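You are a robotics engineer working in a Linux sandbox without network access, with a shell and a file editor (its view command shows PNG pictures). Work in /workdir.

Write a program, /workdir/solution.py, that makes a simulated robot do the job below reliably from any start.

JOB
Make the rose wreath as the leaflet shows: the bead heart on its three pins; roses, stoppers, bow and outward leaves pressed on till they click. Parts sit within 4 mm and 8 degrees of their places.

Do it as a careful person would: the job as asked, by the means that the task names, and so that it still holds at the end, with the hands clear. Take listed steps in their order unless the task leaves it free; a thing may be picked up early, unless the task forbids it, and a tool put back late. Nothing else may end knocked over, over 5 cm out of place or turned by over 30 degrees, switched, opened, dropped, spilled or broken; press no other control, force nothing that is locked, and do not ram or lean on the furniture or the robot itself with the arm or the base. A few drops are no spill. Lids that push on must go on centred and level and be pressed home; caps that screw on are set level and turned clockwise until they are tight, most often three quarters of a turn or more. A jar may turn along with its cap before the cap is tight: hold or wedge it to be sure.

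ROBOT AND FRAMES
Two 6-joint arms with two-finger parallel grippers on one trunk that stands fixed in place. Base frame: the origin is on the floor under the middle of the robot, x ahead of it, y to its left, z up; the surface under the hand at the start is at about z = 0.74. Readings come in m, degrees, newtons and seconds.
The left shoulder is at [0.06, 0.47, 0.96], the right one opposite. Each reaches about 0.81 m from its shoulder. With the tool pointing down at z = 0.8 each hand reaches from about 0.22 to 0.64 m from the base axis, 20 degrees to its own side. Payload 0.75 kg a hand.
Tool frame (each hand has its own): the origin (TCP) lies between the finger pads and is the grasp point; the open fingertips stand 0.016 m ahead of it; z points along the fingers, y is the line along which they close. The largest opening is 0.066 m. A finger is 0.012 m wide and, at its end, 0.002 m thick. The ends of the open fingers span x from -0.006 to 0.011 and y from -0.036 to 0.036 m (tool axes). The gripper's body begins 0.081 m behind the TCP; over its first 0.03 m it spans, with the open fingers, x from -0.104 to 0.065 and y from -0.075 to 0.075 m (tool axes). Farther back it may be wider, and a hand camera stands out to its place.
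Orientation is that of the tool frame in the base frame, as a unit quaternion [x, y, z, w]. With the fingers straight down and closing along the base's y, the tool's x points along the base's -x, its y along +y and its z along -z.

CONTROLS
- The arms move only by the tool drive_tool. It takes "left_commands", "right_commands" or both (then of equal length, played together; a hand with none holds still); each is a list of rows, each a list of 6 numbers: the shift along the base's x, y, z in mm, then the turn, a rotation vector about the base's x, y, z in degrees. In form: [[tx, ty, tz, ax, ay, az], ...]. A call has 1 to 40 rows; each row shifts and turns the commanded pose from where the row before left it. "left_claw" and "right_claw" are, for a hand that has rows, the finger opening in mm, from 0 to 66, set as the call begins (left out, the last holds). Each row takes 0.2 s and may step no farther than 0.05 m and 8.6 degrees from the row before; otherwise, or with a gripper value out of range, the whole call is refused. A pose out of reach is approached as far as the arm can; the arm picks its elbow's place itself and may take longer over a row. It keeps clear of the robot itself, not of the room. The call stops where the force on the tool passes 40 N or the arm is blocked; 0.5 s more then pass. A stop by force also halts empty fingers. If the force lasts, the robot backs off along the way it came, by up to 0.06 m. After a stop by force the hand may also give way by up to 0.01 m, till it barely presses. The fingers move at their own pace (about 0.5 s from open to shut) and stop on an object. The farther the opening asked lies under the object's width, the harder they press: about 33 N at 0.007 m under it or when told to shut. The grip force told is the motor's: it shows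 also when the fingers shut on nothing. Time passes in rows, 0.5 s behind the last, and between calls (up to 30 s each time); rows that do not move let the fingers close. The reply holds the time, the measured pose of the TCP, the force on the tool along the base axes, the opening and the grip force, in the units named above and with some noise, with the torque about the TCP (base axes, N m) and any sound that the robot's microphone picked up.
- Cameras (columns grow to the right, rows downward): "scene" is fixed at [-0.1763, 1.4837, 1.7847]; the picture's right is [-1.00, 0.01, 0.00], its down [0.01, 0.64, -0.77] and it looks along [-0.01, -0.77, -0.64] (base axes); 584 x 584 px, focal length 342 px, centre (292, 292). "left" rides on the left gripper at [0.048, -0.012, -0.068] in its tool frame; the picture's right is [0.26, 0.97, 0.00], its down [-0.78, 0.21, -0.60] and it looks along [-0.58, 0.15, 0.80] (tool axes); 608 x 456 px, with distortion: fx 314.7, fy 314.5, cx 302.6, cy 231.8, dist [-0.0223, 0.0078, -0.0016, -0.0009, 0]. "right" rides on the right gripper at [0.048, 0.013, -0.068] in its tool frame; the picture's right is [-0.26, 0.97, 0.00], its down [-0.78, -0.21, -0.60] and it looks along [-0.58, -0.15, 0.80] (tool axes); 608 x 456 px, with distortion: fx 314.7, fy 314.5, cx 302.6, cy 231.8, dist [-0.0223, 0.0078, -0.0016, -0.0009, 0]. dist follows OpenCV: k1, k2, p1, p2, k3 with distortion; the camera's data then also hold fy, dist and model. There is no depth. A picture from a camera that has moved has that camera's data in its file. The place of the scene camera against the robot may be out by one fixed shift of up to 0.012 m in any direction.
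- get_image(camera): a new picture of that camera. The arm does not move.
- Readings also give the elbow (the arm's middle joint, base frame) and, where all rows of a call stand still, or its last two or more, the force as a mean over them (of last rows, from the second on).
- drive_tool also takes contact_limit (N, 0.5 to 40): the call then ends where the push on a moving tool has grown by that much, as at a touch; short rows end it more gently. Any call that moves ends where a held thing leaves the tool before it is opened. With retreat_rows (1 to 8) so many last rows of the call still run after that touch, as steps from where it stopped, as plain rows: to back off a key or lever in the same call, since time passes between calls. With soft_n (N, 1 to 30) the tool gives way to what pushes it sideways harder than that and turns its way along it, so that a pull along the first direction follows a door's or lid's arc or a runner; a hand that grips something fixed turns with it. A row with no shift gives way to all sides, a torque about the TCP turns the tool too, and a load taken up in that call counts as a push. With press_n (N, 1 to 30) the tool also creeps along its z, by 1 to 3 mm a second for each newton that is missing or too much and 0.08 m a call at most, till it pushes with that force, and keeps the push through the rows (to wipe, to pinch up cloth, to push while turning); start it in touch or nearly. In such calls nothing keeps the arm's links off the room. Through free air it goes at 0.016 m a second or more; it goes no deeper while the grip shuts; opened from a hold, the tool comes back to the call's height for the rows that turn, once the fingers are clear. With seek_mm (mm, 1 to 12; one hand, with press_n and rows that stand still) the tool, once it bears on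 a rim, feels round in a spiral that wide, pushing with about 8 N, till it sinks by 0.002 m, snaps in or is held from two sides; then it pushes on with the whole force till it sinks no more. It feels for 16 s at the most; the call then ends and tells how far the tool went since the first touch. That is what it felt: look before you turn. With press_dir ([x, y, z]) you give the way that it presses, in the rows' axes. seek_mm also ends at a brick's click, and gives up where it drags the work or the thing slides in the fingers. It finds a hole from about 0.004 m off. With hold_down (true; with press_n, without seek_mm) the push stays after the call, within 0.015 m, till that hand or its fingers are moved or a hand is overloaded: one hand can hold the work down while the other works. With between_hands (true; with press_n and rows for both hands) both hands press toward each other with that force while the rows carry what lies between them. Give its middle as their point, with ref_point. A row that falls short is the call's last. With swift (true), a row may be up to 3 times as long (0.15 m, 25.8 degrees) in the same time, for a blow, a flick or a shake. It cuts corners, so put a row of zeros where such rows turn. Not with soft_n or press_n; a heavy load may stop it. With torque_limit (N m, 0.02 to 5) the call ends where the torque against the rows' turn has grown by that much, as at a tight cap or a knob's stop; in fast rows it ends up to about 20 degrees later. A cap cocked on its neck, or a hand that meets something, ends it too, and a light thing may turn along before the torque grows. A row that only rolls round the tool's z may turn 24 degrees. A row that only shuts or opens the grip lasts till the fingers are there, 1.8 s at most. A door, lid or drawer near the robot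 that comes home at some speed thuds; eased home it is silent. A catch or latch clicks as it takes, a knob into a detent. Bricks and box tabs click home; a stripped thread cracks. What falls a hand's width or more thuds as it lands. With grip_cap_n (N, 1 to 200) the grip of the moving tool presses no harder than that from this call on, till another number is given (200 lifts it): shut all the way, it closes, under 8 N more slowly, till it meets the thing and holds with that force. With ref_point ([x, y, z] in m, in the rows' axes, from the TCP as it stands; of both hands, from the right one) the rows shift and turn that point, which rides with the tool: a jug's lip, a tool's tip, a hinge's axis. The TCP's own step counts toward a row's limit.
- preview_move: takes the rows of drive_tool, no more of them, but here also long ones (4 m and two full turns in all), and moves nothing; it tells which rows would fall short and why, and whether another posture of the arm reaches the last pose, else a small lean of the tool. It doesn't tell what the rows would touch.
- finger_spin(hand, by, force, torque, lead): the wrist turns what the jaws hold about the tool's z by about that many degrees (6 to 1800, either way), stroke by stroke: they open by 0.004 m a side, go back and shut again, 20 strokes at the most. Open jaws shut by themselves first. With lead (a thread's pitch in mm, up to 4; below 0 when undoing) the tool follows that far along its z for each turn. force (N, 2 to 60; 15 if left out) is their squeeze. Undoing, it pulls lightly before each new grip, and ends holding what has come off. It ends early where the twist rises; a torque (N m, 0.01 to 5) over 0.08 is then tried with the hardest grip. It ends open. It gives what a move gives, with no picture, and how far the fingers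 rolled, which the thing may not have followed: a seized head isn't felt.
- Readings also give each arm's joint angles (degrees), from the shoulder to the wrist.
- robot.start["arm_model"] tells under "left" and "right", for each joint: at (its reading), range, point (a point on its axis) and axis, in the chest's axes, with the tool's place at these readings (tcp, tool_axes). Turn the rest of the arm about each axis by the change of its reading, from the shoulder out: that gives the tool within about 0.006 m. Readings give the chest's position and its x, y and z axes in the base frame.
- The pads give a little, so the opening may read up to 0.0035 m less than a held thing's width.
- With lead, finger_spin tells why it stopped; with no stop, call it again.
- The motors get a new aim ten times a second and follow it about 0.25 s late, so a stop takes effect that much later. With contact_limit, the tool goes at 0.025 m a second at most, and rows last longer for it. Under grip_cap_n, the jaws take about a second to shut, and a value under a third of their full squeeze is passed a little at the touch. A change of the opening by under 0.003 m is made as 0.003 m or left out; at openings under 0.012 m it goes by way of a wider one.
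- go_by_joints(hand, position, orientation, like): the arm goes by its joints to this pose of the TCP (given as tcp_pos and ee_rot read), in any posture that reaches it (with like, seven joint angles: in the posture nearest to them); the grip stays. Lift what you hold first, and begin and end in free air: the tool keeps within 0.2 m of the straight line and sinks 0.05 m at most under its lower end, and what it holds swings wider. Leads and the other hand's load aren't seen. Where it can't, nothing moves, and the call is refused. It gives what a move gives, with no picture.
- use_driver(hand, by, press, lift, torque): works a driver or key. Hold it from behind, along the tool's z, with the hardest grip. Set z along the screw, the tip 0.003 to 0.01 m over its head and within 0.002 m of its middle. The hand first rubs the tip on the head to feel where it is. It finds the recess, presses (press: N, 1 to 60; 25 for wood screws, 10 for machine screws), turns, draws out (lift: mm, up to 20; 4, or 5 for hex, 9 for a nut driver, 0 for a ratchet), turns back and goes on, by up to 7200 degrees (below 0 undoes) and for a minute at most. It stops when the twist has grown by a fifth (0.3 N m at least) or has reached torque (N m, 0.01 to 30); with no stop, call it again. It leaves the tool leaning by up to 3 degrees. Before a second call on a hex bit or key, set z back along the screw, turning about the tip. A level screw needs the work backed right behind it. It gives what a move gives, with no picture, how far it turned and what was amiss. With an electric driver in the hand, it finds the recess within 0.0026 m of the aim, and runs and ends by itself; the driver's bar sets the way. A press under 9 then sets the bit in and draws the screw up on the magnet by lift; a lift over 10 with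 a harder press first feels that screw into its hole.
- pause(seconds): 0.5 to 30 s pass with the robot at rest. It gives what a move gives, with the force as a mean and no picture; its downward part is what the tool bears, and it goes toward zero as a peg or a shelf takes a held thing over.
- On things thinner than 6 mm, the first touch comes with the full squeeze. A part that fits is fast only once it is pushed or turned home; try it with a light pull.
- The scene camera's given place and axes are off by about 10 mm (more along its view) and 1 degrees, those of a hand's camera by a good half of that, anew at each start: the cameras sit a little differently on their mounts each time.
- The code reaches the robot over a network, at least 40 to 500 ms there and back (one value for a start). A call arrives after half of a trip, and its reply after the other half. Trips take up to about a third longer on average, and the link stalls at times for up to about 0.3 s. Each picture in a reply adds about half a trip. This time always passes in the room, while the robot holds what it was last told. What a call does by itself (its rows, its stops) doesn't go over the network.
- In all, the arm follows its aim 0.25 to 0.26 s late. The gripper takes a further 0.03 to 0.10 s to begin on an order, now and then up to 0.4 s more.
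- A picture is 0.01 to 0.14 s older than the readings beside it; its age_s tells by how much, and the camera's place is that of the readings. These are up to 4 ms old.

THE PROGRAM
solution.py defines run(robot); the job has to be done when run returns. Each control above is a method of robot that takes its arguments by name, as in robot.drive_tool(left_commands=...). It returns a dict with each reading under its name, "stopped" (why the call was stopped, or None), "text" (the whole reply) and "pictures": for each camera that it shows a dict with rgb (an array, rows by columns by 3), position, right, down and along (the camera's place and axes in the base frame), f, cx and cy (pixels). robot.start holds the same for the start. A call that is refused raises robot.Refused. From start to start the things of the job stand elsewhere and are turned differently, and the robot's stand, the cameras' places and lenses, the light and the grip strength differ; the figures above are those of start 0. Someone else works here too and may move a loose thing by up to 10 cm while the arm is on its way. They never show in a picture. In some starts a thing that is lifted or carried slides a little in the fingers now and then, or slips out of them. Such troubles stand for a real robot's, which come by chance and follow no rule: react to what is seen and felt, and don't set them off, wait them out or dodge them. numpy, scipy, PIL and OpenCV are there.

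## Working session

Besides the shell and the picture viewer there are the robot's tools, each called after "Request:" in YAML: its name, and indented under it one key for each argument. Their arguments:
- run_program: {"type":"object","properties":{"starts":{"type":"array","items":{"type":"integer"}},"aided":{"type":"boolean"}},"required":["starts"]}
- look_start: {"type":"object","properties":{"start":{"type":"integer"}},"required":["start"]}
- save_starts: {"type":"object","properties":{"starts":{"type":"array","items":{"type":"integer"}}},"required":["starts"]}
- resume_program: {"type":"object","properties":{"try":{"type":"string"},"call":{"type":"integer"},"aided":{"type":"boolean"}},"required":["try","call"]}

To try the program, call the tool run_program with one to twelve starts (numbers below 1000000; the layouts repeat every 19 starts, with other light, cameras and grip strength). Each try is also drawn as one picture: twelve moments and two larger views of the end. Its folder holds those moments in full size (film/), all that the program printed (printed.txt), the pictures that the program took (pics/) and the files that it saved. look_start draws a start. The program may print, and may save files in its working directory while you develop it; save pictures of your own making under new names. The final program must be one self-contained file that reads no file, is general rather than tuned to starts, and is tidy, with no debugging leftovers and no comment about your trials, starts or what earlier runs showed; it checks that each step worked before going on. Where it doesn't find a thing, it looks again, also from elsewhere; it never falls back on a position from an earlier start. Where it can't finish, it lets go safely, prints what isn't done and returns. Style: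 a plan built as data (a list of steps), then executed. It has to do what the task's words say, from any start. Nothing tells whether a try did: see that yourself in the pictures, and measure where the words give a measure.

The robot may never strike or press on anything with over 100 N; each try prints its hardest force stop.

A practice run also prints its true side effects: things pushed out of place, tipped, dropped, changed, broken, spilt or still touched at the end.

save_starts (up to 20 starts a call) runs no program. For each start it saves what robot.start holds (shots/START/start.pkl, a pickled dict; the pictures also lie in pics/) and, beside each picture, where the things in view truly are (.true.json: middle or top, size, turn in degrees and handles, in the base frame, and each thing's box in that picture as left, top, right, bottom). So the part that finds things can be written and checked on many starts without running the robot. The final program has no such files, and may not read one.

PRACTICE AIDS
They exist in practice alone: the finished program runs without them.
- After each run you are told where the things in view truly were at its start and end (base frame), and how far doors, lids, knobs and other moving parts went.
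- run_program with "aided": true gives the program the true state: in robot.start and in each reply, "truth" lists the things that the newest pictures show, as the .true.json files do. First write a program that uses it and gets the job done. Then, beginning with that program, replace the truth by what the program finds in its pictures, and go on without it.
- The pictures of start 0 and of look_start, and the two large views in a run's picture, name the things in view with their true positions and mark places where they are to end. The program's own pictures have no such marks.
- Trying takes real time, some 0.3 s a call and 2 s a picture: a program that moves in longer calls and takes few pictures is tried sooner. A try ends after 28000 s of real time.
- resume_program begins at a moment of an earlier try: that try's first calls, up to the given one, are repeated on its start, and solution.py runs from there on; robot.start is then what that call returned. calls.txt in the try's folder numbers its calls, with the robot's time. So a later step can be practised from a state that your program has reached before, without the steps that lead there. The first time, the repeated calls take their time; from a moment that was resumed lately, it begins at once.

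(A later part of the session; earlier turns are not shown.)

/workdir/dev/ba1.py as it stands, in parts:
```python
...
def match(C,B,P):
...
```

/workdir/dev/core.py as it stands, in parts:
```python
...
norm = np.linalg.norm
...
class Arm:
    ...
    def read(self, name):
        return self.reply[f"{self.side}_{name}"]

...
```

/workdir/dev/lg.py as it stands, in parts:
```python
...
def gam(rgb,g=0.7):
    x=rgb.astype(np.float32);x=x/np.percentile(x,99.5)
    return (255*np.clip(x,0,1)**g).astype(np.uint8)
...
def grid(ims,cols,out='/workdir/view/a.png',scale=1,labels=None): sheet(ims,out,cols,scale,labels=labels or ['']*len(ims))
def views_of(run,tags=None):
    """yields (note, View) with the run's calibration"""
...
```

View /workdir/runs/026_start82/film.png

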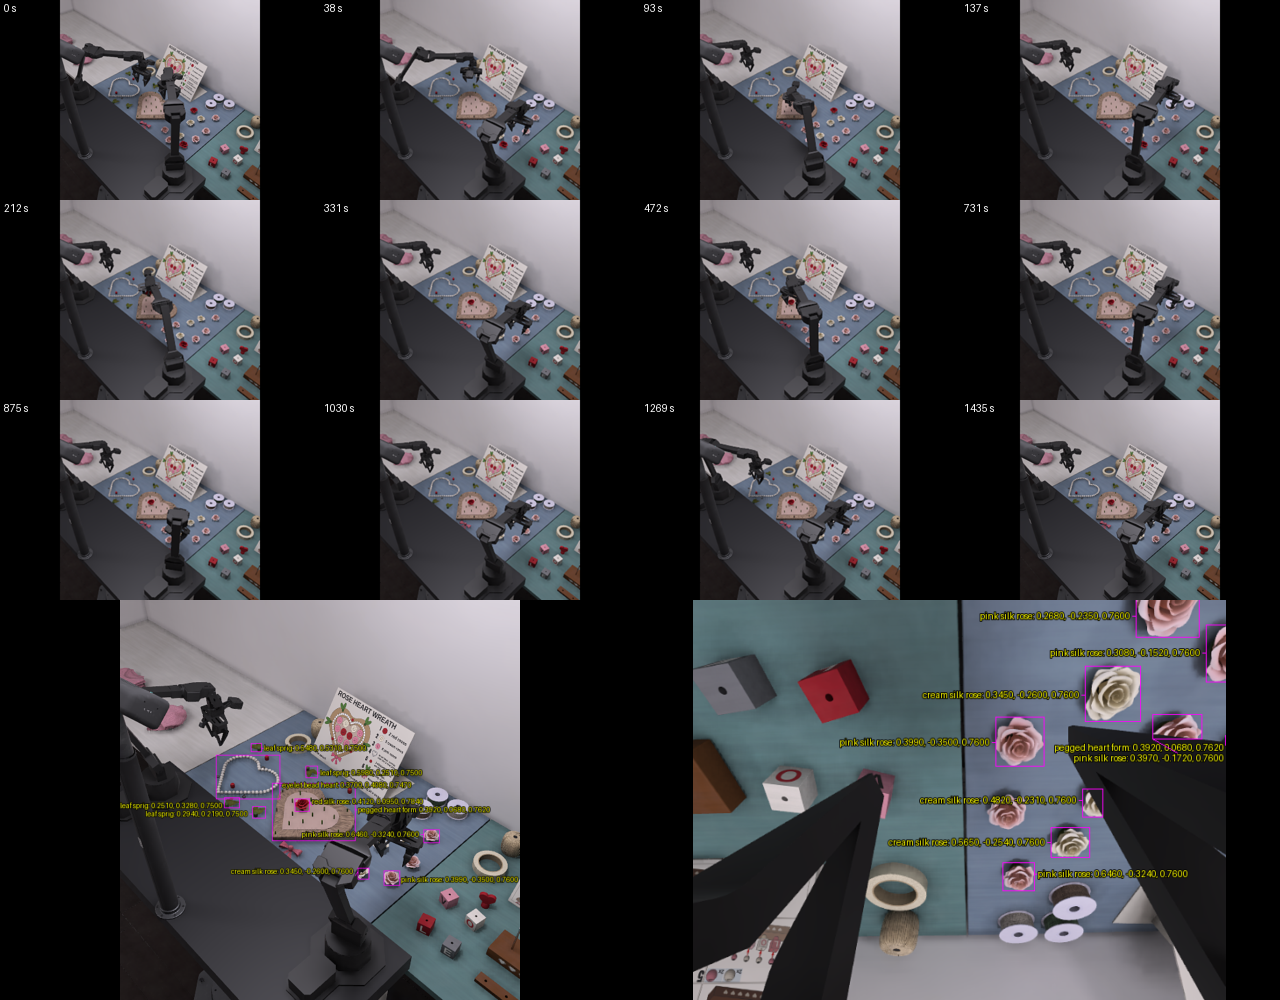

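```bash
cd /workdir && sed -n 60,90p dev/lg.py; cat > /tmp/v82.py <<'E'
import sys;sys.path.insert(0,'/workdir/dev')
from lg import *
vs,arms,form=views_of('026_start82',['examine'])
print(len(vs))
ims=[gam(v.rgb) for v in vs[:2]]
for v in vs[:2]: print(v.camera[:3,3],v.tool[:3,3])
grid(ims,2)
E
python3 /tmp/v82.py; cat src/b_arm.py
```

```text
def draw(v,pts,col=(0,255,0),im=None,s=2,g=0.7,r=1):
    if im is None: im=cv2.resize(gam(v.rgb,g),None,fx=s,fy=s,interpolation=cv2.INTER_CUBIC)
    for u in v.project(pts).reshape(-1,2): cv2.circle(im,tuple(int(x) for x in np.clip((u+0.5)*s-0.5,-1e4,1e4)*16),r*16,col,-1,cv2.LINE_AA,4)
    return im
def truth_conv(form,truth):
    c=np.array([t for t in truth if 'form' in t['name']][0]['centre'])
    return lambda t:level(*apply(form,[t['centre'][0]-c[0]+0.012,t['centre'][1]-c[1],0]),rad(t['yaw'])+yaw_of(form))
def ortho(v,M,z,half=0.04,n=200):
    g=(np.arange(n)+0.5)/n*2*half-half;X,Y=np.meshgrid(g,-g)
    return sample(v.rgb,v.project(apply(M,np.stack([X,Y,X*0+z],-1))))
def closeups(run,name):
    V,arms,form=views_of(run,('close','survey'));conv=truth_conv(form,sum([v.truth for v in V],[]));out=[]
    for v in V:
        if v.note['tag']=='close' and name in v.note['name']:
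            c=[t for t in v.truth if t['name']==v.note['name'].replace('_part','')]
            if c:
                t=min(c,key=lambda t:norm(conv(t)[:3,3]-v.note['p']));v.part=conv(t);v.t=t;v.run=run;out.append(v)
    return out
def overlay(v,pieces,pose,im=None,col=(0,0,255),s=1.5):
    if im is None: im=cv2.resize(gam(v.rgb,0.7),None,fx=s,fy=s,interpolation=cv2.INTER_CUBIC)
    for u in Sight(v,pieces,(1,0,0)).outline(pose)[1]: cv2.circle(im,tuple(int(x) for x in ((u+0.5)*s-0.5)*16),12,col,-1,cv2.LINE_AA,4)
    return im
def crop(im,v,p,half,s=1.5):
    c=np.clip((v.project(p)*s).astype(int),-200,1100)+600;h=int(half*s);return np.pad(im,((600,900),(600,900),(0,0)))[c[1]-h:c[1]+h,c[0]-h:c[0]+h]
_load=load
def load(run):
    log,arms=_load(run)
    if int(run[:3])<17:
        for h,a in arms.items():
            st=log[0][2];told=frame(Rotation.from_matrix(np.transpose(st["arm_model"][h]["tool_axes"])).as_matrix(),st[h+"_tcp_pos"])
            a.told_mount=inv(told)@camera_pose(st["pictures"][h]);a.camera_shift=np.zeros(3);a.set_errors(a.errors)
16
[ 0.2491 -0.4297  0.8969] [ 0.2202 -0.3665  0.8524]
[ 0.3092 -0.3224  0.919 ] [ 0.2493 -0.3142  0.863 ]
# ---------------------------------------------------------------- arms

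class Arm:
    """One arm: its kinematics, their calibration, and motion that allows for soft joints with friction.

    Joint vectors q are the motors' readings: pan, shoulder, elbow, roll, pitch, spin.
    Poses are true ones unless a name says otherwise."""

    UPPER, CRANK, FORE, HAND = np.hypot(0.3, 0.05955), np.arctan2(0.05955, 0.3), 0.3, 0.1997
    LOW, HIGH = rad([-170, -100, 22, -120, 7, -174]), rad([170, 70, 172, 120, 124, 174])
    PLAY = rad([0.21, 0.62, 0.42, 0.08, 0.04, 0.22])
    STIFFNESS = np.array([43, 265, 227, 10.4, 37, 10.4])
    LENS = {"left": (0.0475, -0.0126, -0.0678), "right": (0.0475, 0.0126, -0.0678)}

    def __init__(self, robot, side):
        self.robot, self.side, self.reply = robot, side, robot.start
        model = robot.start["arm_model"][side]
        self.shoulder = np.array(robot.start["chest position"]) + model["point"][1]
        told = frame(Rotation.from_matrix(np.transpose(model["tool_axes"])).as_matrix(), robot.start[side + "_tcp_pos"])
        camera = camera_pose(robot.start["pictures"][side])
        self.told_mount = frame(told[:3, :3].T @ camera[:3, :3], self.LENS[side])
        self.camera_shift = (camera - told @ self.told_mount)[:3, 3]
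        self.mat_colour = mat_colour(robot.start["pictures"][side]["rgb"])
        self.play, self.sent, self.sounds = np.zeros(6), self.joints, ""
        self.set_errors(np.zeros(18))

    def set_errors(self, errors):
        """Camera mount (6), joint zeros (6) and the place of the arm's foot (6)."""
        self.errors = errors
        self.mount = twist(np.r_[errors[:3], 0, 0, 0]) @ self.told_mount @ twist(np.r_[0, 0, 0, errors[3:6]])
        self.zeros = errors[6:12]
        self.foot = frame(pos=self.shoulder) @ twist(errors[12:]) @ frame(pos=-self.shoulder)

    def forward(self, q):
        """The pose that the motors tell at these joint angles."""
        upper = rot_z(q[..., 0]) @ rot_y(q[..., 1])
        fore = upper @ rot_y(q[..., 2])
        tool = fore @ rot_z(q[..., 3]) @ rot_y(q[..., 4]) @ rot_z(q[..., 5])
        reach = upper @ [np.sin(self.CRANK), 0, np.cos(self.CRANK)] * self.UPPER + fore[..., 2] * self.FORE
        return frame(tool, self.shoulder + reach + tool[..., 2] * self.HAND)

    def inverse(self, m, least_bend=0.0):
        """Joint angles for a told pose or an array of them. Poses too far off are drawn in toward the shoulder."""
        x, y, z = np.moveaxis(m[..., :3, 3] - m[..., :3, 2] * self.HAND - self.shoulder, -1, 0)
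        cosine = (x * x + y * y + z * z - self.UPPER ** 2 - self.FORE ** 2) / (2 * self.UPPER * self.FORE)
        bend = np.arccos(np.clip(cosine, -1, np.cos(least_bend)))
        pan = np.arctan2(y, x)
        slope = np.arctan2(np.hypot(x, y), z)
        slope = slope + np.arctan2(self.UPPER * np.sin(bend), self.FORE + self.UPPER * np.cos(bend))
        along = np.stack([np.cos(pan) * np.sin(slope), np.sin(pan) * np.sin(slope), np.cos(slope)], -1)
        across = np.stack([-np.sin(pan), np.cos(pan), 0 * pan], -1)
        r = np.stack([np.cross(across, along), across, along], -2) @ m[..., :3, :3]
        return np.stack([pan, slope - bend - self.CRANK, bend + self.CRANK, np.arctan2(r[..., 1, 2], r[..., 0, 2]),
                         np.arccos(np.clip(r[..., 2, 2], -1, 1)), np.arctan2(r[..., 2, 1], -r[..., 2, 0])], -1)

    def pose_at(self, q):
        return self.foot @ self.forward(q + self.zeros)

    def joints_for(self, m):
        return self.inverse(inv(self.foot) @ m, self.LOW[2] - self.CRANK - 0.001) - self.zeros

    def eased(self, m, bend=36):
        """The pose, drawn in as far as it takes to keep the elbow bent by so many degrees."""
        return self.foot @ self.forward(self.inverse(inv(self.foot) @ m, rad(bend)))

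    def margin(self, m):
        """How far the joints stay from their limits at this pose, in radians."""
        q = self.inverse(inv(self.foot) @ m) - self.zeros
        return np.minimum(q - self.LOW, self.HIGH - q).min(-1)

    def jacobian(self, q, point):
        """How a point that rides with the tool moves, and how the tool turns, with each joint."""
        here = self.pose_at(q)
        steps = [self.pose_at(q + d) for d in np.eye(6) * 1e-5]
        return np.array([np.r_[apply(m, point) - apply(here, point), turn_between(here, m)] for m in steps]).T / 1e-5

    def bearing(self, pos):
        return np.arctan2(pos[1] - self.shoulder[1], pos[0] - self.shoulder[0])

    def read(self, name):
        return self.reply[f"{self.side}_{name}"]

    @property
    def joints(self):
        return self.inverse(frame(Rotation.from_quat(self.read("ee_rot")).as_matrix(), self.read("tcp_pos")))

    @property
    def pose(self):
        return self.pose_at(self.joints)

    def settle(self):
        """Wait till the readings stand still: a picture taken any sooner does not match them."""
        for _ in range(5):
            before = self.read("tcp_pos")
            self.send([], rest=1)
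            if norm(np.subtract(self.read("tcp_pos"), before)) < 0.0004:
                break

    def look(self):
        self.settle()
        return View(self, self.robot.get_image(camera=self.side)["pictures"][self.side])

    def send(self, commands, rest=2, claw=None):
        """Command these joint angles row by row. Returns why the call was stopped, if it was."""
        rows, last = [], self.sent
        for q in commands:
            a, b = self.forward(last), self.forward(q)
            n = max(distance(a, b) / 0.045, norm(turn_between(a, b)) / rad(8), abs(q - last).max() / rad(12))
            poses = self.forward(np.linspace(last, q, int(n) + 2))
            for a, b in zip(poses, poses[1:]):
                rows.append(np.r_[(b - a)[:3, 3] * 1000, np.degrees(turn_between(a, b))].tolist())
            last = q
        rows += [[0.0] * 6] * rest
        self.sent = last
        options = {} if claw is None else {self.side + "_claw": float(min(claw, 0.066) * 1000)}
        for first in range(0, len(rows), 40):
            try:
                self.reply = self.robot.drive_tool(**{self.side + "_commands": rows[first:first + 40]}, **options)
            except self.robot.Refused as refusal:
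                self.sent = self.joints
                raise Trouble(f"a move was refused: {refusal}") from refusal
            self.sounds += str(self.reply.get("heard") or "")
            if self.reply["stopped"]:
                self.sent, self.play = self.joints, np.zeros(6)
                break
        return self.reply["stopped"]

    def follow(self, path, trust=1.0, **options):
        """Go through these joint angles, each joint led by its friction's play.

        Trust is how far the joints' readings tell where the last command lies: not at all while the tool presses."""
        at, commands = self.joints, []
        self.sent = self.sent + trust * (at + self.play - self.sent)
        for q in path:
            moves = abs(q - at) > rad(0.04)
            self.play, at = np.where(moves, np.sign(q - at) * self.PLAY, self.play), np.where(moves, q, at)
            commands.append(at + self.play)
        return self.send(commands, **options)

    def line(self, start, end, step):
        """Joint angles along a straight line between two poses."""
        q0, q1 = self.joints_for(start), self.joints_for(end)
        n = int(max(distance(start, end) / step, abs(q1 - q0).max() / rad(7))) + 1
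        poses = self.pose_at(np.linspace(q0, q1, n + 1))
        poses[:, :3, 3] = np.linspace(start[:3, 3], end[:3, 3], n + 1)
        return list(self.joints_for(poses[1:]))

    def glide(self, pose, step=0.02, **options):
        return self.follow(self.line(self.pose, pose, step), **options)

    def steer(self, pose, point):
        """Joint angles that bring a point of the tool to where it is in this pose, with elbow and roll left alone."""
        q, used = self.joints, [0, 1, 4, 5]
        for _ in range(2):
            here = self.pose_at(q)
            miss = np.r_[apply(pose, point) - apply(here, point), turn_between(here, pose)[2]]
            q[used] += np.linalg.solve(self.jacobian(q, point)[np.ix_([0, 1, 2, 5], used)], miss)
        return q

    def nudge(self, pose, point, **options):
        q = self.steer(pose, point)
        rows = int(norm(apply(pose, point) - apply(self.pose, point)) / 0.005) + 1
        return self.follow(np.linspace(self.joints, q, rows + 1)[1:], **options)

    def relax(self):
        """Take the command back to where the joints stand."""
        self.send([self.joints], rest=1)
        self.play = np.zeros(6)

    def load(self, point, force):
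        """How far the commands have to lead the joints for this point of the tool to push down with a force."""
        return -force * self.jacobian(self.joints, point)[2] / self.STIFFNESS
```

View /workdir/view/a.png

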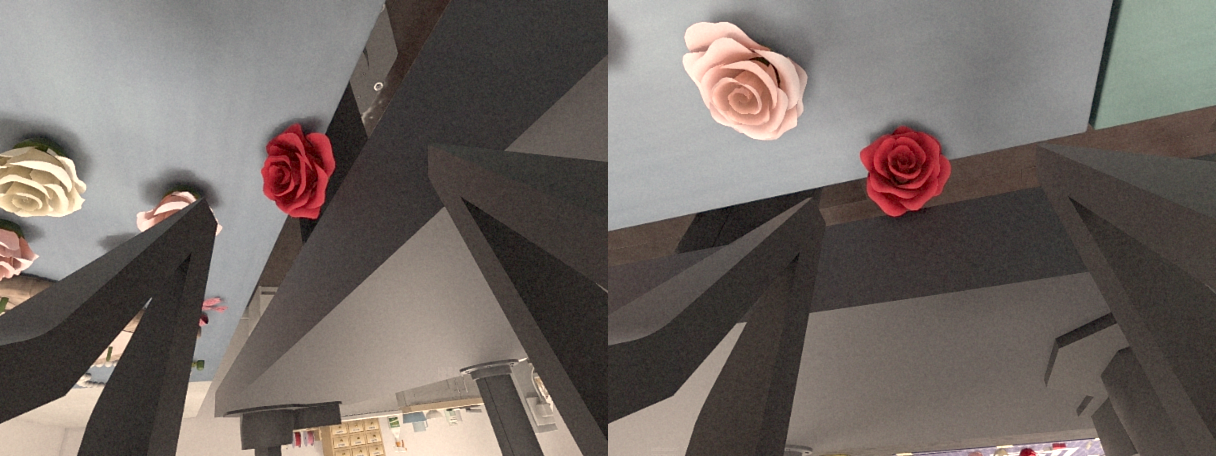

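```bash
cd /workdir && head -70 runs/026_start81/out.txt | cut -c1-170; cat src/d_calib.py
```

```text
form guess 8.19 2
calib left 9 [0.3, 0.3, 0.34] 1.31 [0.58, -0.72, -5.67] [-0.03, -0.3, -0.27, 0.0, -0.1, -0.15, -3.76, 0.83, -1.79]
calib right 18 [0.3, 0.31, 0.34] 2.5 [-15.02, -1.59, 1.32] [-0.27, -0.08, -0.11, -0.42, -0.42, -0.07, 1.19, 1.72, -1.56]
   form [-0.23, -0.21] -0.04 q 0.89 720
survey {'red rose': [[250, -338], [432, -276]], 'cream rose': [[254, -158], [348, -400], [346, -194]], 'pink rose': [[544, -230], [252, -238], [458, -150], [590, -340], [
red rose [30.0, 27.0] right from [432.0, -276.0] cost 2.29 lean 27.0 via None call 90
   inspect [5.39, 3.8] 0.89 197
   at [-0.39, -0.02, -0.19] 0.6 
   shut [4.36, -0.36, -1.1] [-0.01, 0.34, 0.19] 0.75 w 43.2 g 33.0 grip [9.38, -1.07, 33.52]
   held [-0.08, 0.04, 0.07] [-0.0, -0.0, 0.01] q 0.56 0.57 90 w 43.2
   held [-0.02, 0.08, 0.05] [-0.0, -0.0, 0.01] q 0.53 0.54 90 w 43.2
   form [0.53, 0.07] -0.08 q 0.87 273
     near [-0.62, 0.94, 27.37] rot [-0.1, 0.2, -0.1] F [-3.6, -6.2, 0.6] 
     in [1.94, 4.51, 21.02] rot [0.7, -0.5, 0.4] F [-2.7, -4.6, 5.9] 
     more [1.68, 4.39, 20.62] rot [0.7, -0.4, 0.3] F [-0.9, -0.8, 8.0] 
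     near [-0.72, 0.66, 21.87] rot [-0.3, 0.3, 0.1] F [1.8, 3.3, -2.3] 
     in [0.33, 2.1, 18.88] rot [0.1, 0.1, 0.0] F [-3.5, -4.5, 2.6] 
     more [0.06, 2.64, 17.29] rot [0.3, 0.3, -0.2] F [-0.4, 1.4, 3.8] 
     near [-0.77, 1.32, 22.07] rot [-0.2, 0.4, 0.0] F [1.2, 1.9, -2.1] 
     in [0.74, 3.77, 21.31] rot [0.6, 0.0, -0.0] F [-0.0, 0.3, 1.2] 
     more [-0.9, 1.62, 17.78] rot [-0.1, 0.5, 0.0] F [-1.6, -1.5, 2.4] 
     near [-0.62, 1.54, 27.7] rot [0.2, 0.4, 0.2] F [3.0, 5.1, -2.2] 
     in [0.3, 0.9, 19.29] rot [0.2, 0.4, 0.1] F [-1.2, -1.0, 1.3] 
     more [-1.16, 0.02, 17.39] rot [-0.2, 0.8, 0.2] F [-1.9, -1.5, 2.8] 
     near [-0.41, -1.15, 23.98] rot [-0.4, 1.0, 0.2] F [-0.5, -0.3, -2.5] 
     in [1.66, 0.92, 20.89] rot [0.3, 0.4, 0.0] F [-0.8, -0.7, 1.6] 
     more [1.29, 1.47, 20.21] rot [0.4, 0.5, 0.1] F [0.8, 3.3, 7.8] 
     near [1.26, 0.41, 30.1] rot [0.5, 0.5, 0.1] F [2.4, 3.8, -1.4] 
     in [2.75, 2.31, 21.53] rot [1.0, 0.1, 0.0] F [-0.5, -0.5, 4.3] 
     more [2.53, 1.62, 21.42] rot [1.1, 0.1, -0.2] F [1.3, 3.2, 7.8] 
   held [0.06, 0.09, 0.22] [-0.0, 0.0, 0.03] q 0.51 0.54 90 w 43.2
   held [0.07, 0.1, 0.22] [-0.0, 0.0, 0.01] q 0.56 0.56 90 w 43.2
   form [0.28, -1.05] -0.0 q 0.82 264
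     near [-0.35, 0.64, 26.63] rot [-0.2, 0.1, 0.2] F [-3.5, -6.1, 0.8] 
     in [1.52, 3.6, 20.87] rot [0.6, -0.2, 0.2] F [-2.4, -3.6, 6.2] 
     more [1.39, 3.4, 20.57] rot [0.5, -0.2, 0.1] F [-1.3, -0.8, 8.7] 
     near [0.42, 2.06, 21.34] rot [0.1, 0.0, 0.0] F [2.7, 4.4, -2.1] 
     in [0.95, 3.38, 20.48] rot [0.6, 0.1, 0.2] F [-0.3, 0.8, 4.7] 
     more [-1.48, 0.04, 12.82] rot [-0.6, 0.4, 0.2] F [-2.6, -2.4, 2.1] 
     down [-0.2, 2.05, 7.06] rot [0.0, 0.3, 0.3] F [-0.5, -0.4, 1.2] 
     press 4 [-1.08, 0.22, 3.15] rot [-0.3, 0.6, 0.4] F [-1.5, -0.9, 3.7] 
     press 8 [-2.5, -1.69, 1.82] rot [-1.0, 0.8, 0.5] F [0.4, 1.3, 7.2] snap
red rose [30.0, -27.0] right from [250.0, -338.0] cost 0.77 lean 16.0 via None call 147
   inspect [1.84, -0.36] 0.91 161
   at [-0.83, 0.72, -0.51] 0.6 
   shut [1.96, -1.34, -2.89] [-1.05, -1.25, 113.05] 0.44 w 43.2 g 32.9 grip [3.12, -0.35, 37.97]
   held [0.02, -0.03, -0.01] [0.0, 0.0, -0.01] q 0.62 0.63 90 w 43.2
   held [0.01, -0.03, -0.03] [0.0, 0.0, -0.02] q 0.68 0.69 90 w 43.2
   form [-0.21, -2.73] 0.13 q 0.91 375
     near [-0.59, 0.2, 27.71] rot [0.1, 0.3, -0.0] F [-0.5, -0.4, 1.5] 
     in [-0.52, -0.53, 18.49] rot [-0.0, 0.3, -0.2] F [-3.2, -3.7, 7.5] 
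     more [-0.22, -0.08, 18.51] rot [0.2, 0.1, 0.1] F [-0.7, -0.2, 11.1] 
     near [-0.62, -1.38, 21.98] rot [-0.1, 0.1, 0.1] F [2.9, 3.8, -1.7] 
     in [1.67, -0.15, 18.81] rot [0.5, -0.4, -0.1] F [-2.3, -3.0, 6.0] 
     more [1.92, 0.26, 18.83] rot [0.6, -0.4, -0.2] F [-0.2, 0.3, 9.7] 
     near [0.36, -0.84, 23.99] rot [0.3, -0.5, -0.2] F [4.4, 5.5, -1.8] 
     in [1.15, 0.46, 18.93] rot [0.8, -0.8, -0.2] F [-0.2, -1.3, 6.0] 
     more [1.09, 0.56, 18.92] rot [0.7, -1.1, 0.3] F [-1.8, -3.3, 7.4] 
     near [-0.17, -0.97, 23.2] rot [0.5, -1.1, 0.4] F [3.6, 4.8, -1.7] 
     in [0.4, 0.25, 18.82] rot [0.7, -1.1, 0.2] F [0.1, -1.0, 4.0] 
     more [0.57, 0.52, 18.83] rot [0.9, -1.1, -0.3] F [0.1, -0.9, 9.2] 
     near [-2.38, -2.52, 22.76] rot [0.1, -0.6, -0.1] F [2.0, 2.2, -2.2] 
     in [0.05, 0.21, 20.03] rot [0.8, -1.3, 0.4] F [0.4, 1.1, 1.5] 
     more [-0.16, -0.34, 18.63] rot [0.8, -1.2, 0.3] F [-0.3, -0.5, 7.2] 
     near [-0.83, -0.69, 26.24] rot [1.0, -1.2, 0.2] F [2.9, 3.5, -2.2] 
     in [-0.38, 1.09, 18.67] rot [1.2, -1.4, 0.2] F [0.3, -0.2, 1.3] 
     more [-0.26, 1.64, 18.09] rot [1.5, -1.3, -0.2] F [0.4, 0.1, 3.8] 
   held [0.04, -0.05, -0.01] [0.0, 0.01, -0.01] q 0.67 0.69 90 w 43.2
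   held [-0.01, -0.03, 0.08] [0.0, 0.0, -0.01] q 0.67 0.69 90 w 43.2
   form [-0.25, -0.24] 0.15 q 0.89 381


# ---------------------------------------------------------------- the form and the calibration on it

def mirrored(*pairs):
    return [(x / 1000, s * y / 1000) for x, y in pairs for s in ((1, -1) if y else (1,))]


# The form's own frame: on the bench, x from the heart's tip toward its notch.
RED_PEGS = mirrored((30, 27))
CREAM_PEGS = mirrored((82, 36), (-61, 0))
PINK_PEGS = mirrored((78, 91), (27, 80), (-19, 28))
LEAF_PEGS = mirrored((140.7, 97.9), (39.3, 150.1))
BOW_PEG = (-0.126, 0.0)
PINS = mirrored((123, 0), (-46, 85))
PAD, RIM = 0.024, 0.023
ROSE_PEG_TOP, RIM_PEG_TOP, PIN_TOP = 0.044, 0.038, 0.041
GREEN_PEGS = ([(*p, PAD, ROSE_PEG_TOP) for p in RED_PEGS + CREAM_PEGS + PINK_PEGS]
              + [(*p, RIM, RIM_PEG_TOP) for p in LEAF_PEGS + [BOW_PEG]])
PAD_PEGS = len(RED_PEGS + CREAM_PEGS + PINK_PEGS)
PEG_MIDDLES = np.array([(x, y, (foot + top) / 2 - 0.0006) for x, y, foot, top in GREEN_PEGS])
PEG_SHAPES = np.array([np.vstack([circle(0.0025, foot, 12), circle(0.0025, top - 0.0035, 12), circle(0.001, top, 12)])
                       + (x, y, 0) for x, y, foot, top in GREEN_PEGS])
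ERROR_SPREAD = np.r_[[0.006] * 3, [0.008] * 3, 0.02, 0.008, 0.008, 0.05, 0.05, 0.05, [0.004] * 3, 0.003, 0.003, 0.001]


def green_spots(view):
    """Small dark green spots on a lighter ground, as rows of column, row and area."""
    smooth = blur(view.rgb, 0.8)
    red = smooth[..., 0]
    ground = cv2.morphologyEx(red, cv2.MORPH_CLOSE, disc(23))
    count, labels, boxes, middles = cv2.connectedComponentsWithStats(np.uint8((red < 0.62 * ground) & (ground > 45)))
    spots = []
    for i in range(1, count):
        x, y, w, h, area = boxes[i]
        if not 12 < area < 1200 or max(w, h) > 75 or not view.inside(np.array([[x, y], [x + w, y + h]]), 1).all():
            continue
        own = labels[y:y + h, x:x + w] == i
        r, g, b = smooth[y:y + h, x:x + w][own].mean(0)
        if g > 0.85 * r and b < 0.9 * g and area > 0.8 * cv2.contourArea(hull(np.argwhere(own))):
            spots.append((*middles[i], area))
    return np.reshape(spots, (-1, 3))


def guess_form(view):
    """The form's pose by the pattern of its pegs, and how many of them agree."""
    spots = green_spots(view)
    found = view.on_plane(spots[:, :2], TABLE + PEG_MIDDLES[0, 2]) @ [1, 1j, 0] if len(spots) else []
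    pegs = PEG_MIDDLES @ [1, 1j, 0]
    best, pose = 0, None
    first, second = np.array(list(itertools.permutations(range(PAD_PEGS), 2))).T
    for a, b in itertools.combinations(found, 2):
        if not 0.04 < abs(b - a) < 0.13:
            continue
        turns = (b - a) / (pegs[second] - pegs[first])
        for turn, i in zip(turns, first):
            if abs(abs(turn) - 1) < 0.12:
                placed = a + (pegs - pegs[i]) * turn
                score = np.exp(-(abs(placed[:, None] - found).min(1) / 0.007) ** 2).sum()
                if score > best:
                    origin = a - pegs[i] * turn
                    best, pose = score, level(origin.real, origin.imag, TABLE, np.angle(turn))
    return pose, best


def match_pegs(view, form, slack):
    """Note in the view which pegs it shows and where their middles are. Slack is in pixels. Returns their number."""
    blobs = green_spots(view)
    if len(blobs) < 3:
        return 0
    points, spots = apply(form, PEG_MIDDLES), blobs[:, :2]
    pixels = view.project(points)
    shifts = (spots[:, None] - pixels).reshape(-1, 2)
    shifts = np.vstack([shifts[norm(shifts, axis=1) < slack], [0, 0]])
    gaps = norm(pixels[None, :, None] + shifts[:, None, None] - spots, axis=3).min(2)
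    pixels = pixels + shifts[np.exp(-(gaps / min(9, slack)) ** 2).sum(1).argmax()]
    camera = view.camera
    for limit in (12, 7, 3):
        gaps = norm(pixels[:, None] - spots, axis=2)
        seen = np.flatnonzero(gaps.min(1) < min(limit, slack))
        own = gaps.argmin(1)[seen]
        if len(seen) < 3:
            return 0
        fit = least_squares(lambda v: np.r_[(view.project(points[seen], view.camera @ twist(v)) - spots[own]).ravel(),
                                            v / np.repeat([0.01, 0.05], 3)], np.zeros(6), loss="soft_l1")
        camera = view.camera @ twist(fit.x)
        pixels = view.project(points, camera)
    whole, middles = [], []
    for peg, spot in zip(seen, blobs[own]):
        m = cv2.moments(hull(view.project(apply(form, PEG_SHAPES[peg]), camera)))
        if 0.7 < spot[2] / m["m00"] < 1.45:
            whole.append(peg)
            middles.append(spot[:2] + pixels[peg] - np.array([m["m10"], m["m01"]]) / m["m00"])
    view.pegs, view.peg_pixels = np.array(whole, int), np.reshape(middles, (-1, 2))
    return len(whole)


def peg_gaps(view, form):
    """How far the pegs of a view are, in pixels, from where this pose of the form puts them."""
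    return view.project(apply(form, PEG_MIDDLES[view.pegs])) - view.peg_pixels


def adjust(arms, views, form):
    """Fit both arms' errors and the form's pose to the pegs seen in the views. Returns that pose."""
    def unpack(x):
        for i, arm in enumerate(arms):
            arm.set_errors(x[3 + 18 * i:21 + 18 * i] * ERROR_SPREAD)
        for view in views:
            view.refresh()
        return form @ level(x[0] * 0.02, x[1] * 0.02, 0, x[2] * 0.1)

    def misfit(x):
        pose = unpack(x)
        gaps = [peg_gaps(view, pose) / np.where(view.pegs < PAD_PEGS, 0.7, 1.5)[:, None] for view in views]
        return np.r_[np.concatenate(gaps).ravel(), x[:3] * 0.1, x[3:]]

    start = np.concatenate([np.zeros(3)] + [arm.errors / ERROR_SPREAD for arm in arms])
    return unpack(least_squares(misfit, start, loss="soft_l1", f_scale=1.5, ftol=1e-4).x)
```

```bash
cd /workdir && cat src/h_bench.py | sed -n 1,200p; grep -h "^calib" runs/02[3-6]_start*/out.txt | cut -c1-140 | awk '{print}' | sort -k7,7 | head -0
```

```text
# ---------------------------------------------------------------- what stands on the bench

STOCK = {"red rose": 2, "cream rose": 3, "pink rose": 6, "bead heart": 1, "leaf sprig": 4, "bow": 1, "stopper": 3}
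CALIBRATION_VIEWS = [  # turn, lean, range and sideways offset
    (0, 0, 0.26, 0), (50, -5, 0.24, 0), (90, 0, 0.28, 0), (25, 22, 0.2, 0.05), (0, 35, 0.2, 0),
    (-25, 22, 0.2, -0.05), (-90, 0, 0.28, 0), (-50, -5, 0.24, 0), (0, -20, 0.22, 0), (20, 5, 0.18, -0.05)]
SURVEY_VIEWS = {"right": [(0.45, -0.13, 5), (0.45, -0.36, 5), (0.23, -0.36, 0), (0.23, -0.12, 0)],
                "left": [(0.46, 0.2, 5), (0.48, 0.5, 5), (0.23, 0.5, 0), (0.23, 0.22, 0)]}
SAFE_HEIGHT = TABLE + 0.105
MAT_TINTS = (-9, 0.14), (-0.08, 0.3)


def home_for(form):
    """Where the form is to be kept: where it stands, but in easy reach and with room for the bow before the deck."""
    x = apply(form, (*BOW_PEG, 0))[0] - DECK_EDGE
    return shifted(form, (np.clip(x, 0.055, 0.085) - x, 0, 0))


class Part:
    """A part of the wreath. Slot is its pose on the form once it is there. If not sure, it may have tipped over."""

    def __init__(self, kind, pose, sure=True):
        self.kind, self.pose, self.sure, self.slot = kind, pose, sure, None
        self.look, self.grasp = LOOKS[kind], GRASPS[kind]

    @property
    def middle(self):
        return apply(self.pose, np.mean(self.grasp.posts, 0)[:3] * (1, 1, 0))


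class Bench:
    """The two arms and what their cameras have found."""

    def __init__(self, robot):
        self.robot = robot
        self.arms = [Arm(robot, side) for side in HANDS]
        self.form = self.form_home = self.leaflet = self.bare = None
        self.parts, self.clutter = [], []
        self.busy, self.doubts, self.surveys = set(self.arms), [], 0

    @property
    def placed(self):
        return [part for part in self.parts if part.slot is not None]

    # -- moving about

    def obstacles(self, without=None):
        posts = list(self.clutter)
        if self.form is not None:
            posts += posts_at(FORM_POSTS + [(x, y, 0.0025, top) for x, y, _, top in GREEN_PEGS]
                              + [(x, y, 0.002, PIN_TOP) for x, y in PINS], self.form)
        for part in self.others(without):
            posts += posts_at(part.grasp.posts, self.place_of(part))
        return Obstacles(posts, self.leaflet)

    def travel(self, arm, pose, hang=0.02, **options):
        """Take the tool up, across and down to a pose. Hang is how far a load reaches below the tool."""
        for other in self.busy - {arm}:
            self.park(other)
        self.busy.add(arm)
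        here, lowest = arm.pose, SAFE_HEIGHT + hang - 0.02
        first, last = (arm.eased(raised(m, max(lowest - m[2, 3], 0))) for m in (here, pose))
        if norm(pose[:2, 3] - here[:2, 3]) < 0.012 and norm(turn_between(here, pose)) < rad(12):
            stopped = arm.glide(pose, **options)
        else:
            path = arm.line(here, first, 0.03) + self.crossing(arm, first, last)
            if norm(arm.eased(pose) - pose) > 0.001:  # a long swing may overshoot: near full reach, aim the rest anew
                stopped = arm.follow(path) or arm.glide(pose, 0.025, **options)
            else:
                stopped = arm.follow(path + arm.line(last, pose, 0.025), **options)
        if stopped:
            raise Trouble(f"the {arm.side} arm was stopped on its way")

    def crossing(self, arm, first, last):
        """A swing from one pose to another, drawn in toward the shoulder where the leaflet is in the way."""
        q0, q1 = arm.joints_for(first), arm.joints_for(last)
        n = int(max(distance(first, last) / 0.035, abs(q1 - q0).max() / rad(8))) + 1
        obstacles, shares = Obstacles([], self.leaflet), np.arange(1, n + 1) / n
        for inward in (0, 0.04, 0.08, 0.12):
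            poses = np.array([arm.pose_at(q0 + (q1 - q0) * t) for t in shares])
            poses[:, 2, 3] = first[2, 3] + (last[2, 3] - first[2, 3]) * shares
            outward = poses[:, :2, 3] - arm.shoulder[:2]
            poses[:, :2, 3] -= outward / norm(outward, axis=1)[:, None] * (inward * np.sin(np.pi * shares))[:, None]
            if n < 3 or obstacles.clearance(poses[:-1], hand_points(arm.side, 0.066)).min() > 0.008:
                break
        return [*arm.joints_for(arm.eased(poses[:-1])), q1]

    def park(self, arm):
        side = np.sign(arm.shoulder[1])
        self.busy = {arm}
        self.travel(arm, tool_pose((0.3, 0.42 * side, 0.98), rad(-12) * side, 0))
        self.busy = set()

    def view_from(self, arm, point, turn=0, lean=0, far=0.24, aside=0, shoot=True):
        """Take a picture of a point from about this far; turn and lean are in degrees. None if out of reach."""
        pose = tool_pose((0, 0, 0), arm.bearing(point) + rad(turn), rad(lean))
        camera = pose @ arm.mount
        pose[:3, 3] = point + pose[:3, 1] * aside - camera[:3, :3] @ (0, -0.22, 0.975) * far - camera[:3, 3]
        pose[2, 3] = max(pose[2, 3], SAFE_HEIGHT)
        obstacles = Obstacles([], self.leaflet)
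        for back in np.arange(0, 0.25, 0.01):
            there = shifted(pose, rot_z(arm.bearing(point)) @ (-back, 0, 0))
            if arm.margin(there) > 0.2 and obstacles.clearance(there, hand_points(arm.side, 0.066)) > 0.01:
                self.travel(arm, there, rest=3, claw=0.066)
                return arm.look() if shoot else None
        return None

    # -- the form

    def calibrate(self):
        """Learn how each arm and its camera truly stand. It begins anew if the form is moved meanwhile."""
        guesses = [guess_form(View(arm, self.robot.start["pictures"][arm.side])) for arm in self.arms]
        for least in (6, 6, 4):
            form = self.study_form(self.seek_form(guesses), least)
            if form is not None:
                self.form, self.form_home = form, home_for(form)
                note("calib", errors=[a.errors for a in self.arms], form=form)  #dbg
                return
            guesses = []
            for arm in self.arms:
                arm.set_errors(np.zeros(18))
        raise Trouble("the cameras could not be calibrated on the form")

    def seek_form(self, guesses):
        """The form's rough pose: the best of these guesses, or of further ones from above the bench."""
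        for arm, (x, y, lean) in [(arm, place) for arm in self.arms for place in SURVEY_VIEWS[arm.side][::-1]]:
            if any(score >= 6 for _, score in guesses):
                break
            self.travel(arm, tool_pose((x, y / 2, 1.03), 0, rad(lean)), rest=3)
            guesses = guesses + [guess_form(arm.look())]
        form, score = max(guesses, key=lambda guess: guess[1])
        say("form guess", score, len(guesses))  #dbg
        if score < 4:
            raise Trouble("the heart form was not found")
        return form

    def study_form(self, form, least):
        """Fit both arms to the form's pegs from many sides. Returns the form's pose if enough views agree on it."""
        views = []
        for arm in self.arms:
            for number, way in enumerate(CALIBRATION_VIEWS):
                view = self.view_from(arm, apply(form, (0.02, 0, 0.03)), *way)
                if view is not None and match_pegs(view, form, 70) >= 6:
                    views.append(view)
                if views and number in (0, 2, len(CALIBRATION_VIEWS) - 1):
                    form = adjust(self.arms, views, form)
            misfits = np.array([np.median(norm(peg_gaps(view, form), axis=1)) for view in views])
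            say("calib", arm.side, len(views), np.sort(misfits)[-3:], abs(arm.errors / ERROR_SPREAD).max(), arm.errors[:3] * 1e3, np.degrees(arm.errors[3:12]))  #dbg
            if sum(view.arm is arm for view in views) < least or (misfits > 1.2).sum() > 6 - least:
                return None
        return form if max(abs(arm.errors / ERROR_SPREAD).max() for arm in self.arms) < 27 / least else None

    def place_of(self, part):
        return part.pose if part.slot is None else self.form @ part.slot

    def others(self, part):
        return [other for other in self.parts if other is not part]

    def cover(self, view, parts):
        """Mask of what these parts cover in a view."""
        mask = np.zeros_like(view.fingers)
        for part in parts:
            mask |= view.cover(part.look.pieces, self.place_of(part))
        return cv2.dilate(mask, disc(5))

    def locate_form(self, views, slot, without=None):
        """Take up the form's place anew, from its outline and its free pegs, above all the one at this slot."""
        def stands_at(peg, pose):
            return norm(peg.mean(0)[:2] - pose[:2, 3]) < 0.005

        free = [peg for peg in PEG_SHAPES if not any(stands_at(peg, part.slot) for part in self.placed)]
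        own = [peg for peg in free if stands_at(peg, slot)]
        outlines, pegs = [], []
        for view in views:
            hidden = self.cover(view, self.others(without))
            outlines.append(Sight(view, FORM, LOOKS["form"].mix, hidden, 0.3))
            pegs += [Sight(view, some, (-1, 0, 0), hidden, weight) for some, weight in ((free, 1), (own, 2)) if some]
        spread = np.array([0.003, 0.003, 1e-5, 1e-4, 1e-4, 0.01])
        for shift in [(0, 0, 0), *circle(0.011, n=6)]:
            rough = fit(outlines, shifted(self.form, shift), spread, (20, 12), self.form @ slot)
            result = fit(outlines + pegs, rough.pose, spread, (8, 5, 3, 3), rough.pose @ slot)
            say("   form", (result.pose @ slot - self.form @ slot)[:2, 3] * 1e3, np.degrees(yaw_of(result.pose)), "q", result.quality, result.seen)  #dbg
            if result.quality > 0.6:
                self.form = result.pose
                return True
        return False

    def find_form(self, views):
        """Find the form again, even if it has been moved far."""
        if not self.locate_form(views, np.eye(4)):
            for _, pose in spot(views, "form", Area.around(self.form[:3, 3], 0.35), 0.3)[:1]:
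                outlines = [Sight(view, FORM, LOOKS["form"].mix) for view in views]
                self.form = fit(outlines, pose, reaches=(16, 12, 8)).pose
                self.locate_form(views, np.eye(4))
        if distance(self.form, self.form_home) > 0.045:
            self.form_home = home_for(self.form)

    # -- the loose parts

    def survey(self):
```

```bash
cd /workdir && python3 - <<'E'
import re,glob,numpy as np
R=[]
for f in sorted(glob.glob('runs/02[0-6]_start*/out.txt')):
    L=open(f).read().split('\n')
    dabs={'l':[], 'r':[]};arm=None;n=0;kind=None
    for l in L+['bow [x] left from']:
        m=re.match(r'^(red rose|cream rose|pink rose|bead heart|stopper|leaf sprig|bow) \[.*?\] (left|right) from',l)
        if m:
            if arm and n: dabs[arm].append(n)
            arm=m.group(2)[0];n=0
        if re.match(r'^\s+in \[',l): n+=1
    for l in L:
        m=re.match(r'^calib (\w+) \d+ \[(.*?)\] ([\d.]+) \[(.*?)\] \[(.*?)\]',l)
        if m:
            d=dabs[m.group(1)[0]]
            R.append((f[5:16],m.group(1),float(m.group(3)),eval('['+m.group(4)+']'),eval('['+m.group(5)+']'),np.mean(d) if d else 0,len(d)))
A=np.array([r[3] for r in R]);B=np.array([r[4] for r in R])
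print(len(R),A.mean(0).round(1),A.std(0).round(1));print(B.mean(0).round(2),B.std(0).round(2))
for r in sorted(R,key=lambda r:-r[5])[:12]: print(r)
print()
for r in sorted(R,key=lambda r:-np.linalg.norm(r[3]))[:12]: print(r)
E
```

```text
121 [ 0.7  0.4 -0.4] [5.6 3.8 5.8]
[-0.09  0.01 -0.01 -0.06  0.08  0.   -0.46  0.05 -0.69] [0.31 0.31 0.21 0.4  0.19 0.35 2.24 1.3  1.94]
('022_start54', 'right', 1.02, [4.4, 2.24, 6.11], [-0.04, -0.41, -0.26, 0.73, 0.34, 0.13, -2.71, 0.05, 0.89], np.float64(9.5), 2)
('026_start81', 'right', 2.5, [-15.02, -1.59, 1.32], [-0.27, -0.08, -0.11, -0.42, -0.42, -0.07, 1.19, 1.72, -1.56], np.float64(8.727272727272727), 11)
('020_start44', 'left', 1.11, [6.45, -1.04, 6.21], [0.32, 0.45, 0.25, 0.0, 0.03, -0.06, -3.17, -1.1, -1.51], np.float64(3.8333333333333335), 6)
('025_start77', 'left', 1.69, [-10.13, 4.67, 5.02], [-0.39, 0.27, 0.12, 0.0, -0.12, 0.2, -2.4, -0.1, -1.77], np.float64(3.5), 4)
('020_start41', 'left', 1.19, [1.81, -2.03, 3.88], [0.18, -0.21, -0.07, -0.0, 0.03, 0.54, 1.12, -0.81, 2.35], np.float64(2.727272727272727), 11)
('024_start66', 'right', 1.48, [-0.93, -1.91, -7.3], [-0.11, 0.33, 0.21, -0.68, 0.05, 0.68, 1.71, -0.76, -0.9], np.float64(2.5555555555555554), 9)
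('020_start50', 'right', 1.46, [-7.15, -4.05, 7.66], [-0.41, 0.34, 0.2, 1.46, 0.19, -0.07, -4.18, -0.18, -1.64], np.float64(2.2), 10)
('020_start46', 'right', 1.5, [-0.95, -1.68, -3.05], [0.39, 0.04, -0.06, 0.26, 0.2, -0.06, -3.15, 1.09, -4.29], np.float64(1.9), 10)
('020_start52', 'left', 1.6, [1.11, -5.82, -4.33], [-0.4, -0.73, -0.38, -0.0, -0.02, -0.15, -1.66, 0.99, 0.43], np.float64(1.7), 10)
('025_start73', 'right', 1.45, [-0.36, 1.8, -2.92], [-0.19, 0.37, 0.29, 0.81, 0.22, 0.06, -2.56, 0.16, 1.12], np.float64(1.6923076923076923), 13)
('024_start63', 'left', 1.15, [2.49, -1.98, -6.87], [0.17, -0.06, -0.1, -0.0, 0.05, -0.09, -3.12, -1.02, -2.08], np.float64(1.6666666666666667), 9)
('026_start85', 'right', 1.35, [-0.26, -1.68, 7.12], [0.41, -0.22, -0.2, -0.69, -0.2, 0.62, 1.72, -0.67, -1.68], np.float64(1.6666666666666667), 9)

('024_start64', 'right', 2.41, [-14.48, -5.36, 12.81], [0.15, -0.04, -0.04, -0.38, 0.2, 0.1, 1.72, 1.16, -0.63], np.float64(1.1111111111111112), 9)
('025_start72', 'left', 2.15, [10.4, -0.55, -12.9], [0.02, 0.11, 0.09, 0.0, 0.03, -0.26, 0.25, -1.84, 0.45], np.float64(1.0), 10)
('024_start63', 'right', 1.94, [-11.63, -1.97, 11.57], [-0.19, 0.07, -0.04, 0.1, 0.27, -0.64, -2.8, 2.83, -3.82], np.float64(1.2), 10)
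('025_start76', 'right', 2.44, [11.99, 7.77, -7.52], [0.39, -0.16, -0.2, -0.03, 0.24, 0.49, -0.88, -0.85, -1.82], np.float64(1.0), 3)
('026_start76', 'right', 2.68, [11.83, 7.59, -7.78], [0.41, -0.15, -0.19, -0.03, 0.13, 0.57, -0.85, -0.88, -1.83], np.float64(1.0), 3)
('025_start71', 'left', 2.02, [-8.84, 5.34, 12.12], [-0.4, 0.01, -0.01, 0.0, -0.09, 0.02, -1.65, 0.83, -0.14], np.float64(1.2), 10)
('020_start49', 'right', 1.87, [-9.96, -4.21, 11.25], [0.15, 0.26, 0.11, -0.92, 0.01, -0.83, 4.98, -1.55, -3.57], np.float64(1.5555555555555556), 9)
('026_start81', 'right', 2.5, [-15.02, -1.59, 1.32], [-0.27, -0.08, -0.11, -0.42, -0.42, -0.07, 1.19, 1.72, -1.56], np.float64(8.727272727272727), 11)
('023_start41', 'right', 1.71, [10.22, -3.02, -10.28], [-0.17, 0.53, 0.49, -0.43, 0.3, -0.55, 2.98, -2.14, 2.1], 0, 0)
('020_start41', 'right', 1.69, [10.13, -2.93, -10.17], [-0.12, 0.56, 0.51, -0.36, 0.23, -0.49, 2.97, -2.18, 2.19], np.float64(1.3333333333333333), 9)
('021_start41', 'right', 1.75, [10.51, -3.11, -9.4], [-0.22, 0.58, 0.53, -0.36, 0.34, -0.45, 2.94, -2.27, 2.19], 0, 0)
('022_start43', 'right', 1.61, [9.66, 9.02, -4.12], [-0.14, 0.08, 0.0, -0.52, -0.03, -0.36, 1.28, 1.72, -0.98], 0, 0)
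```

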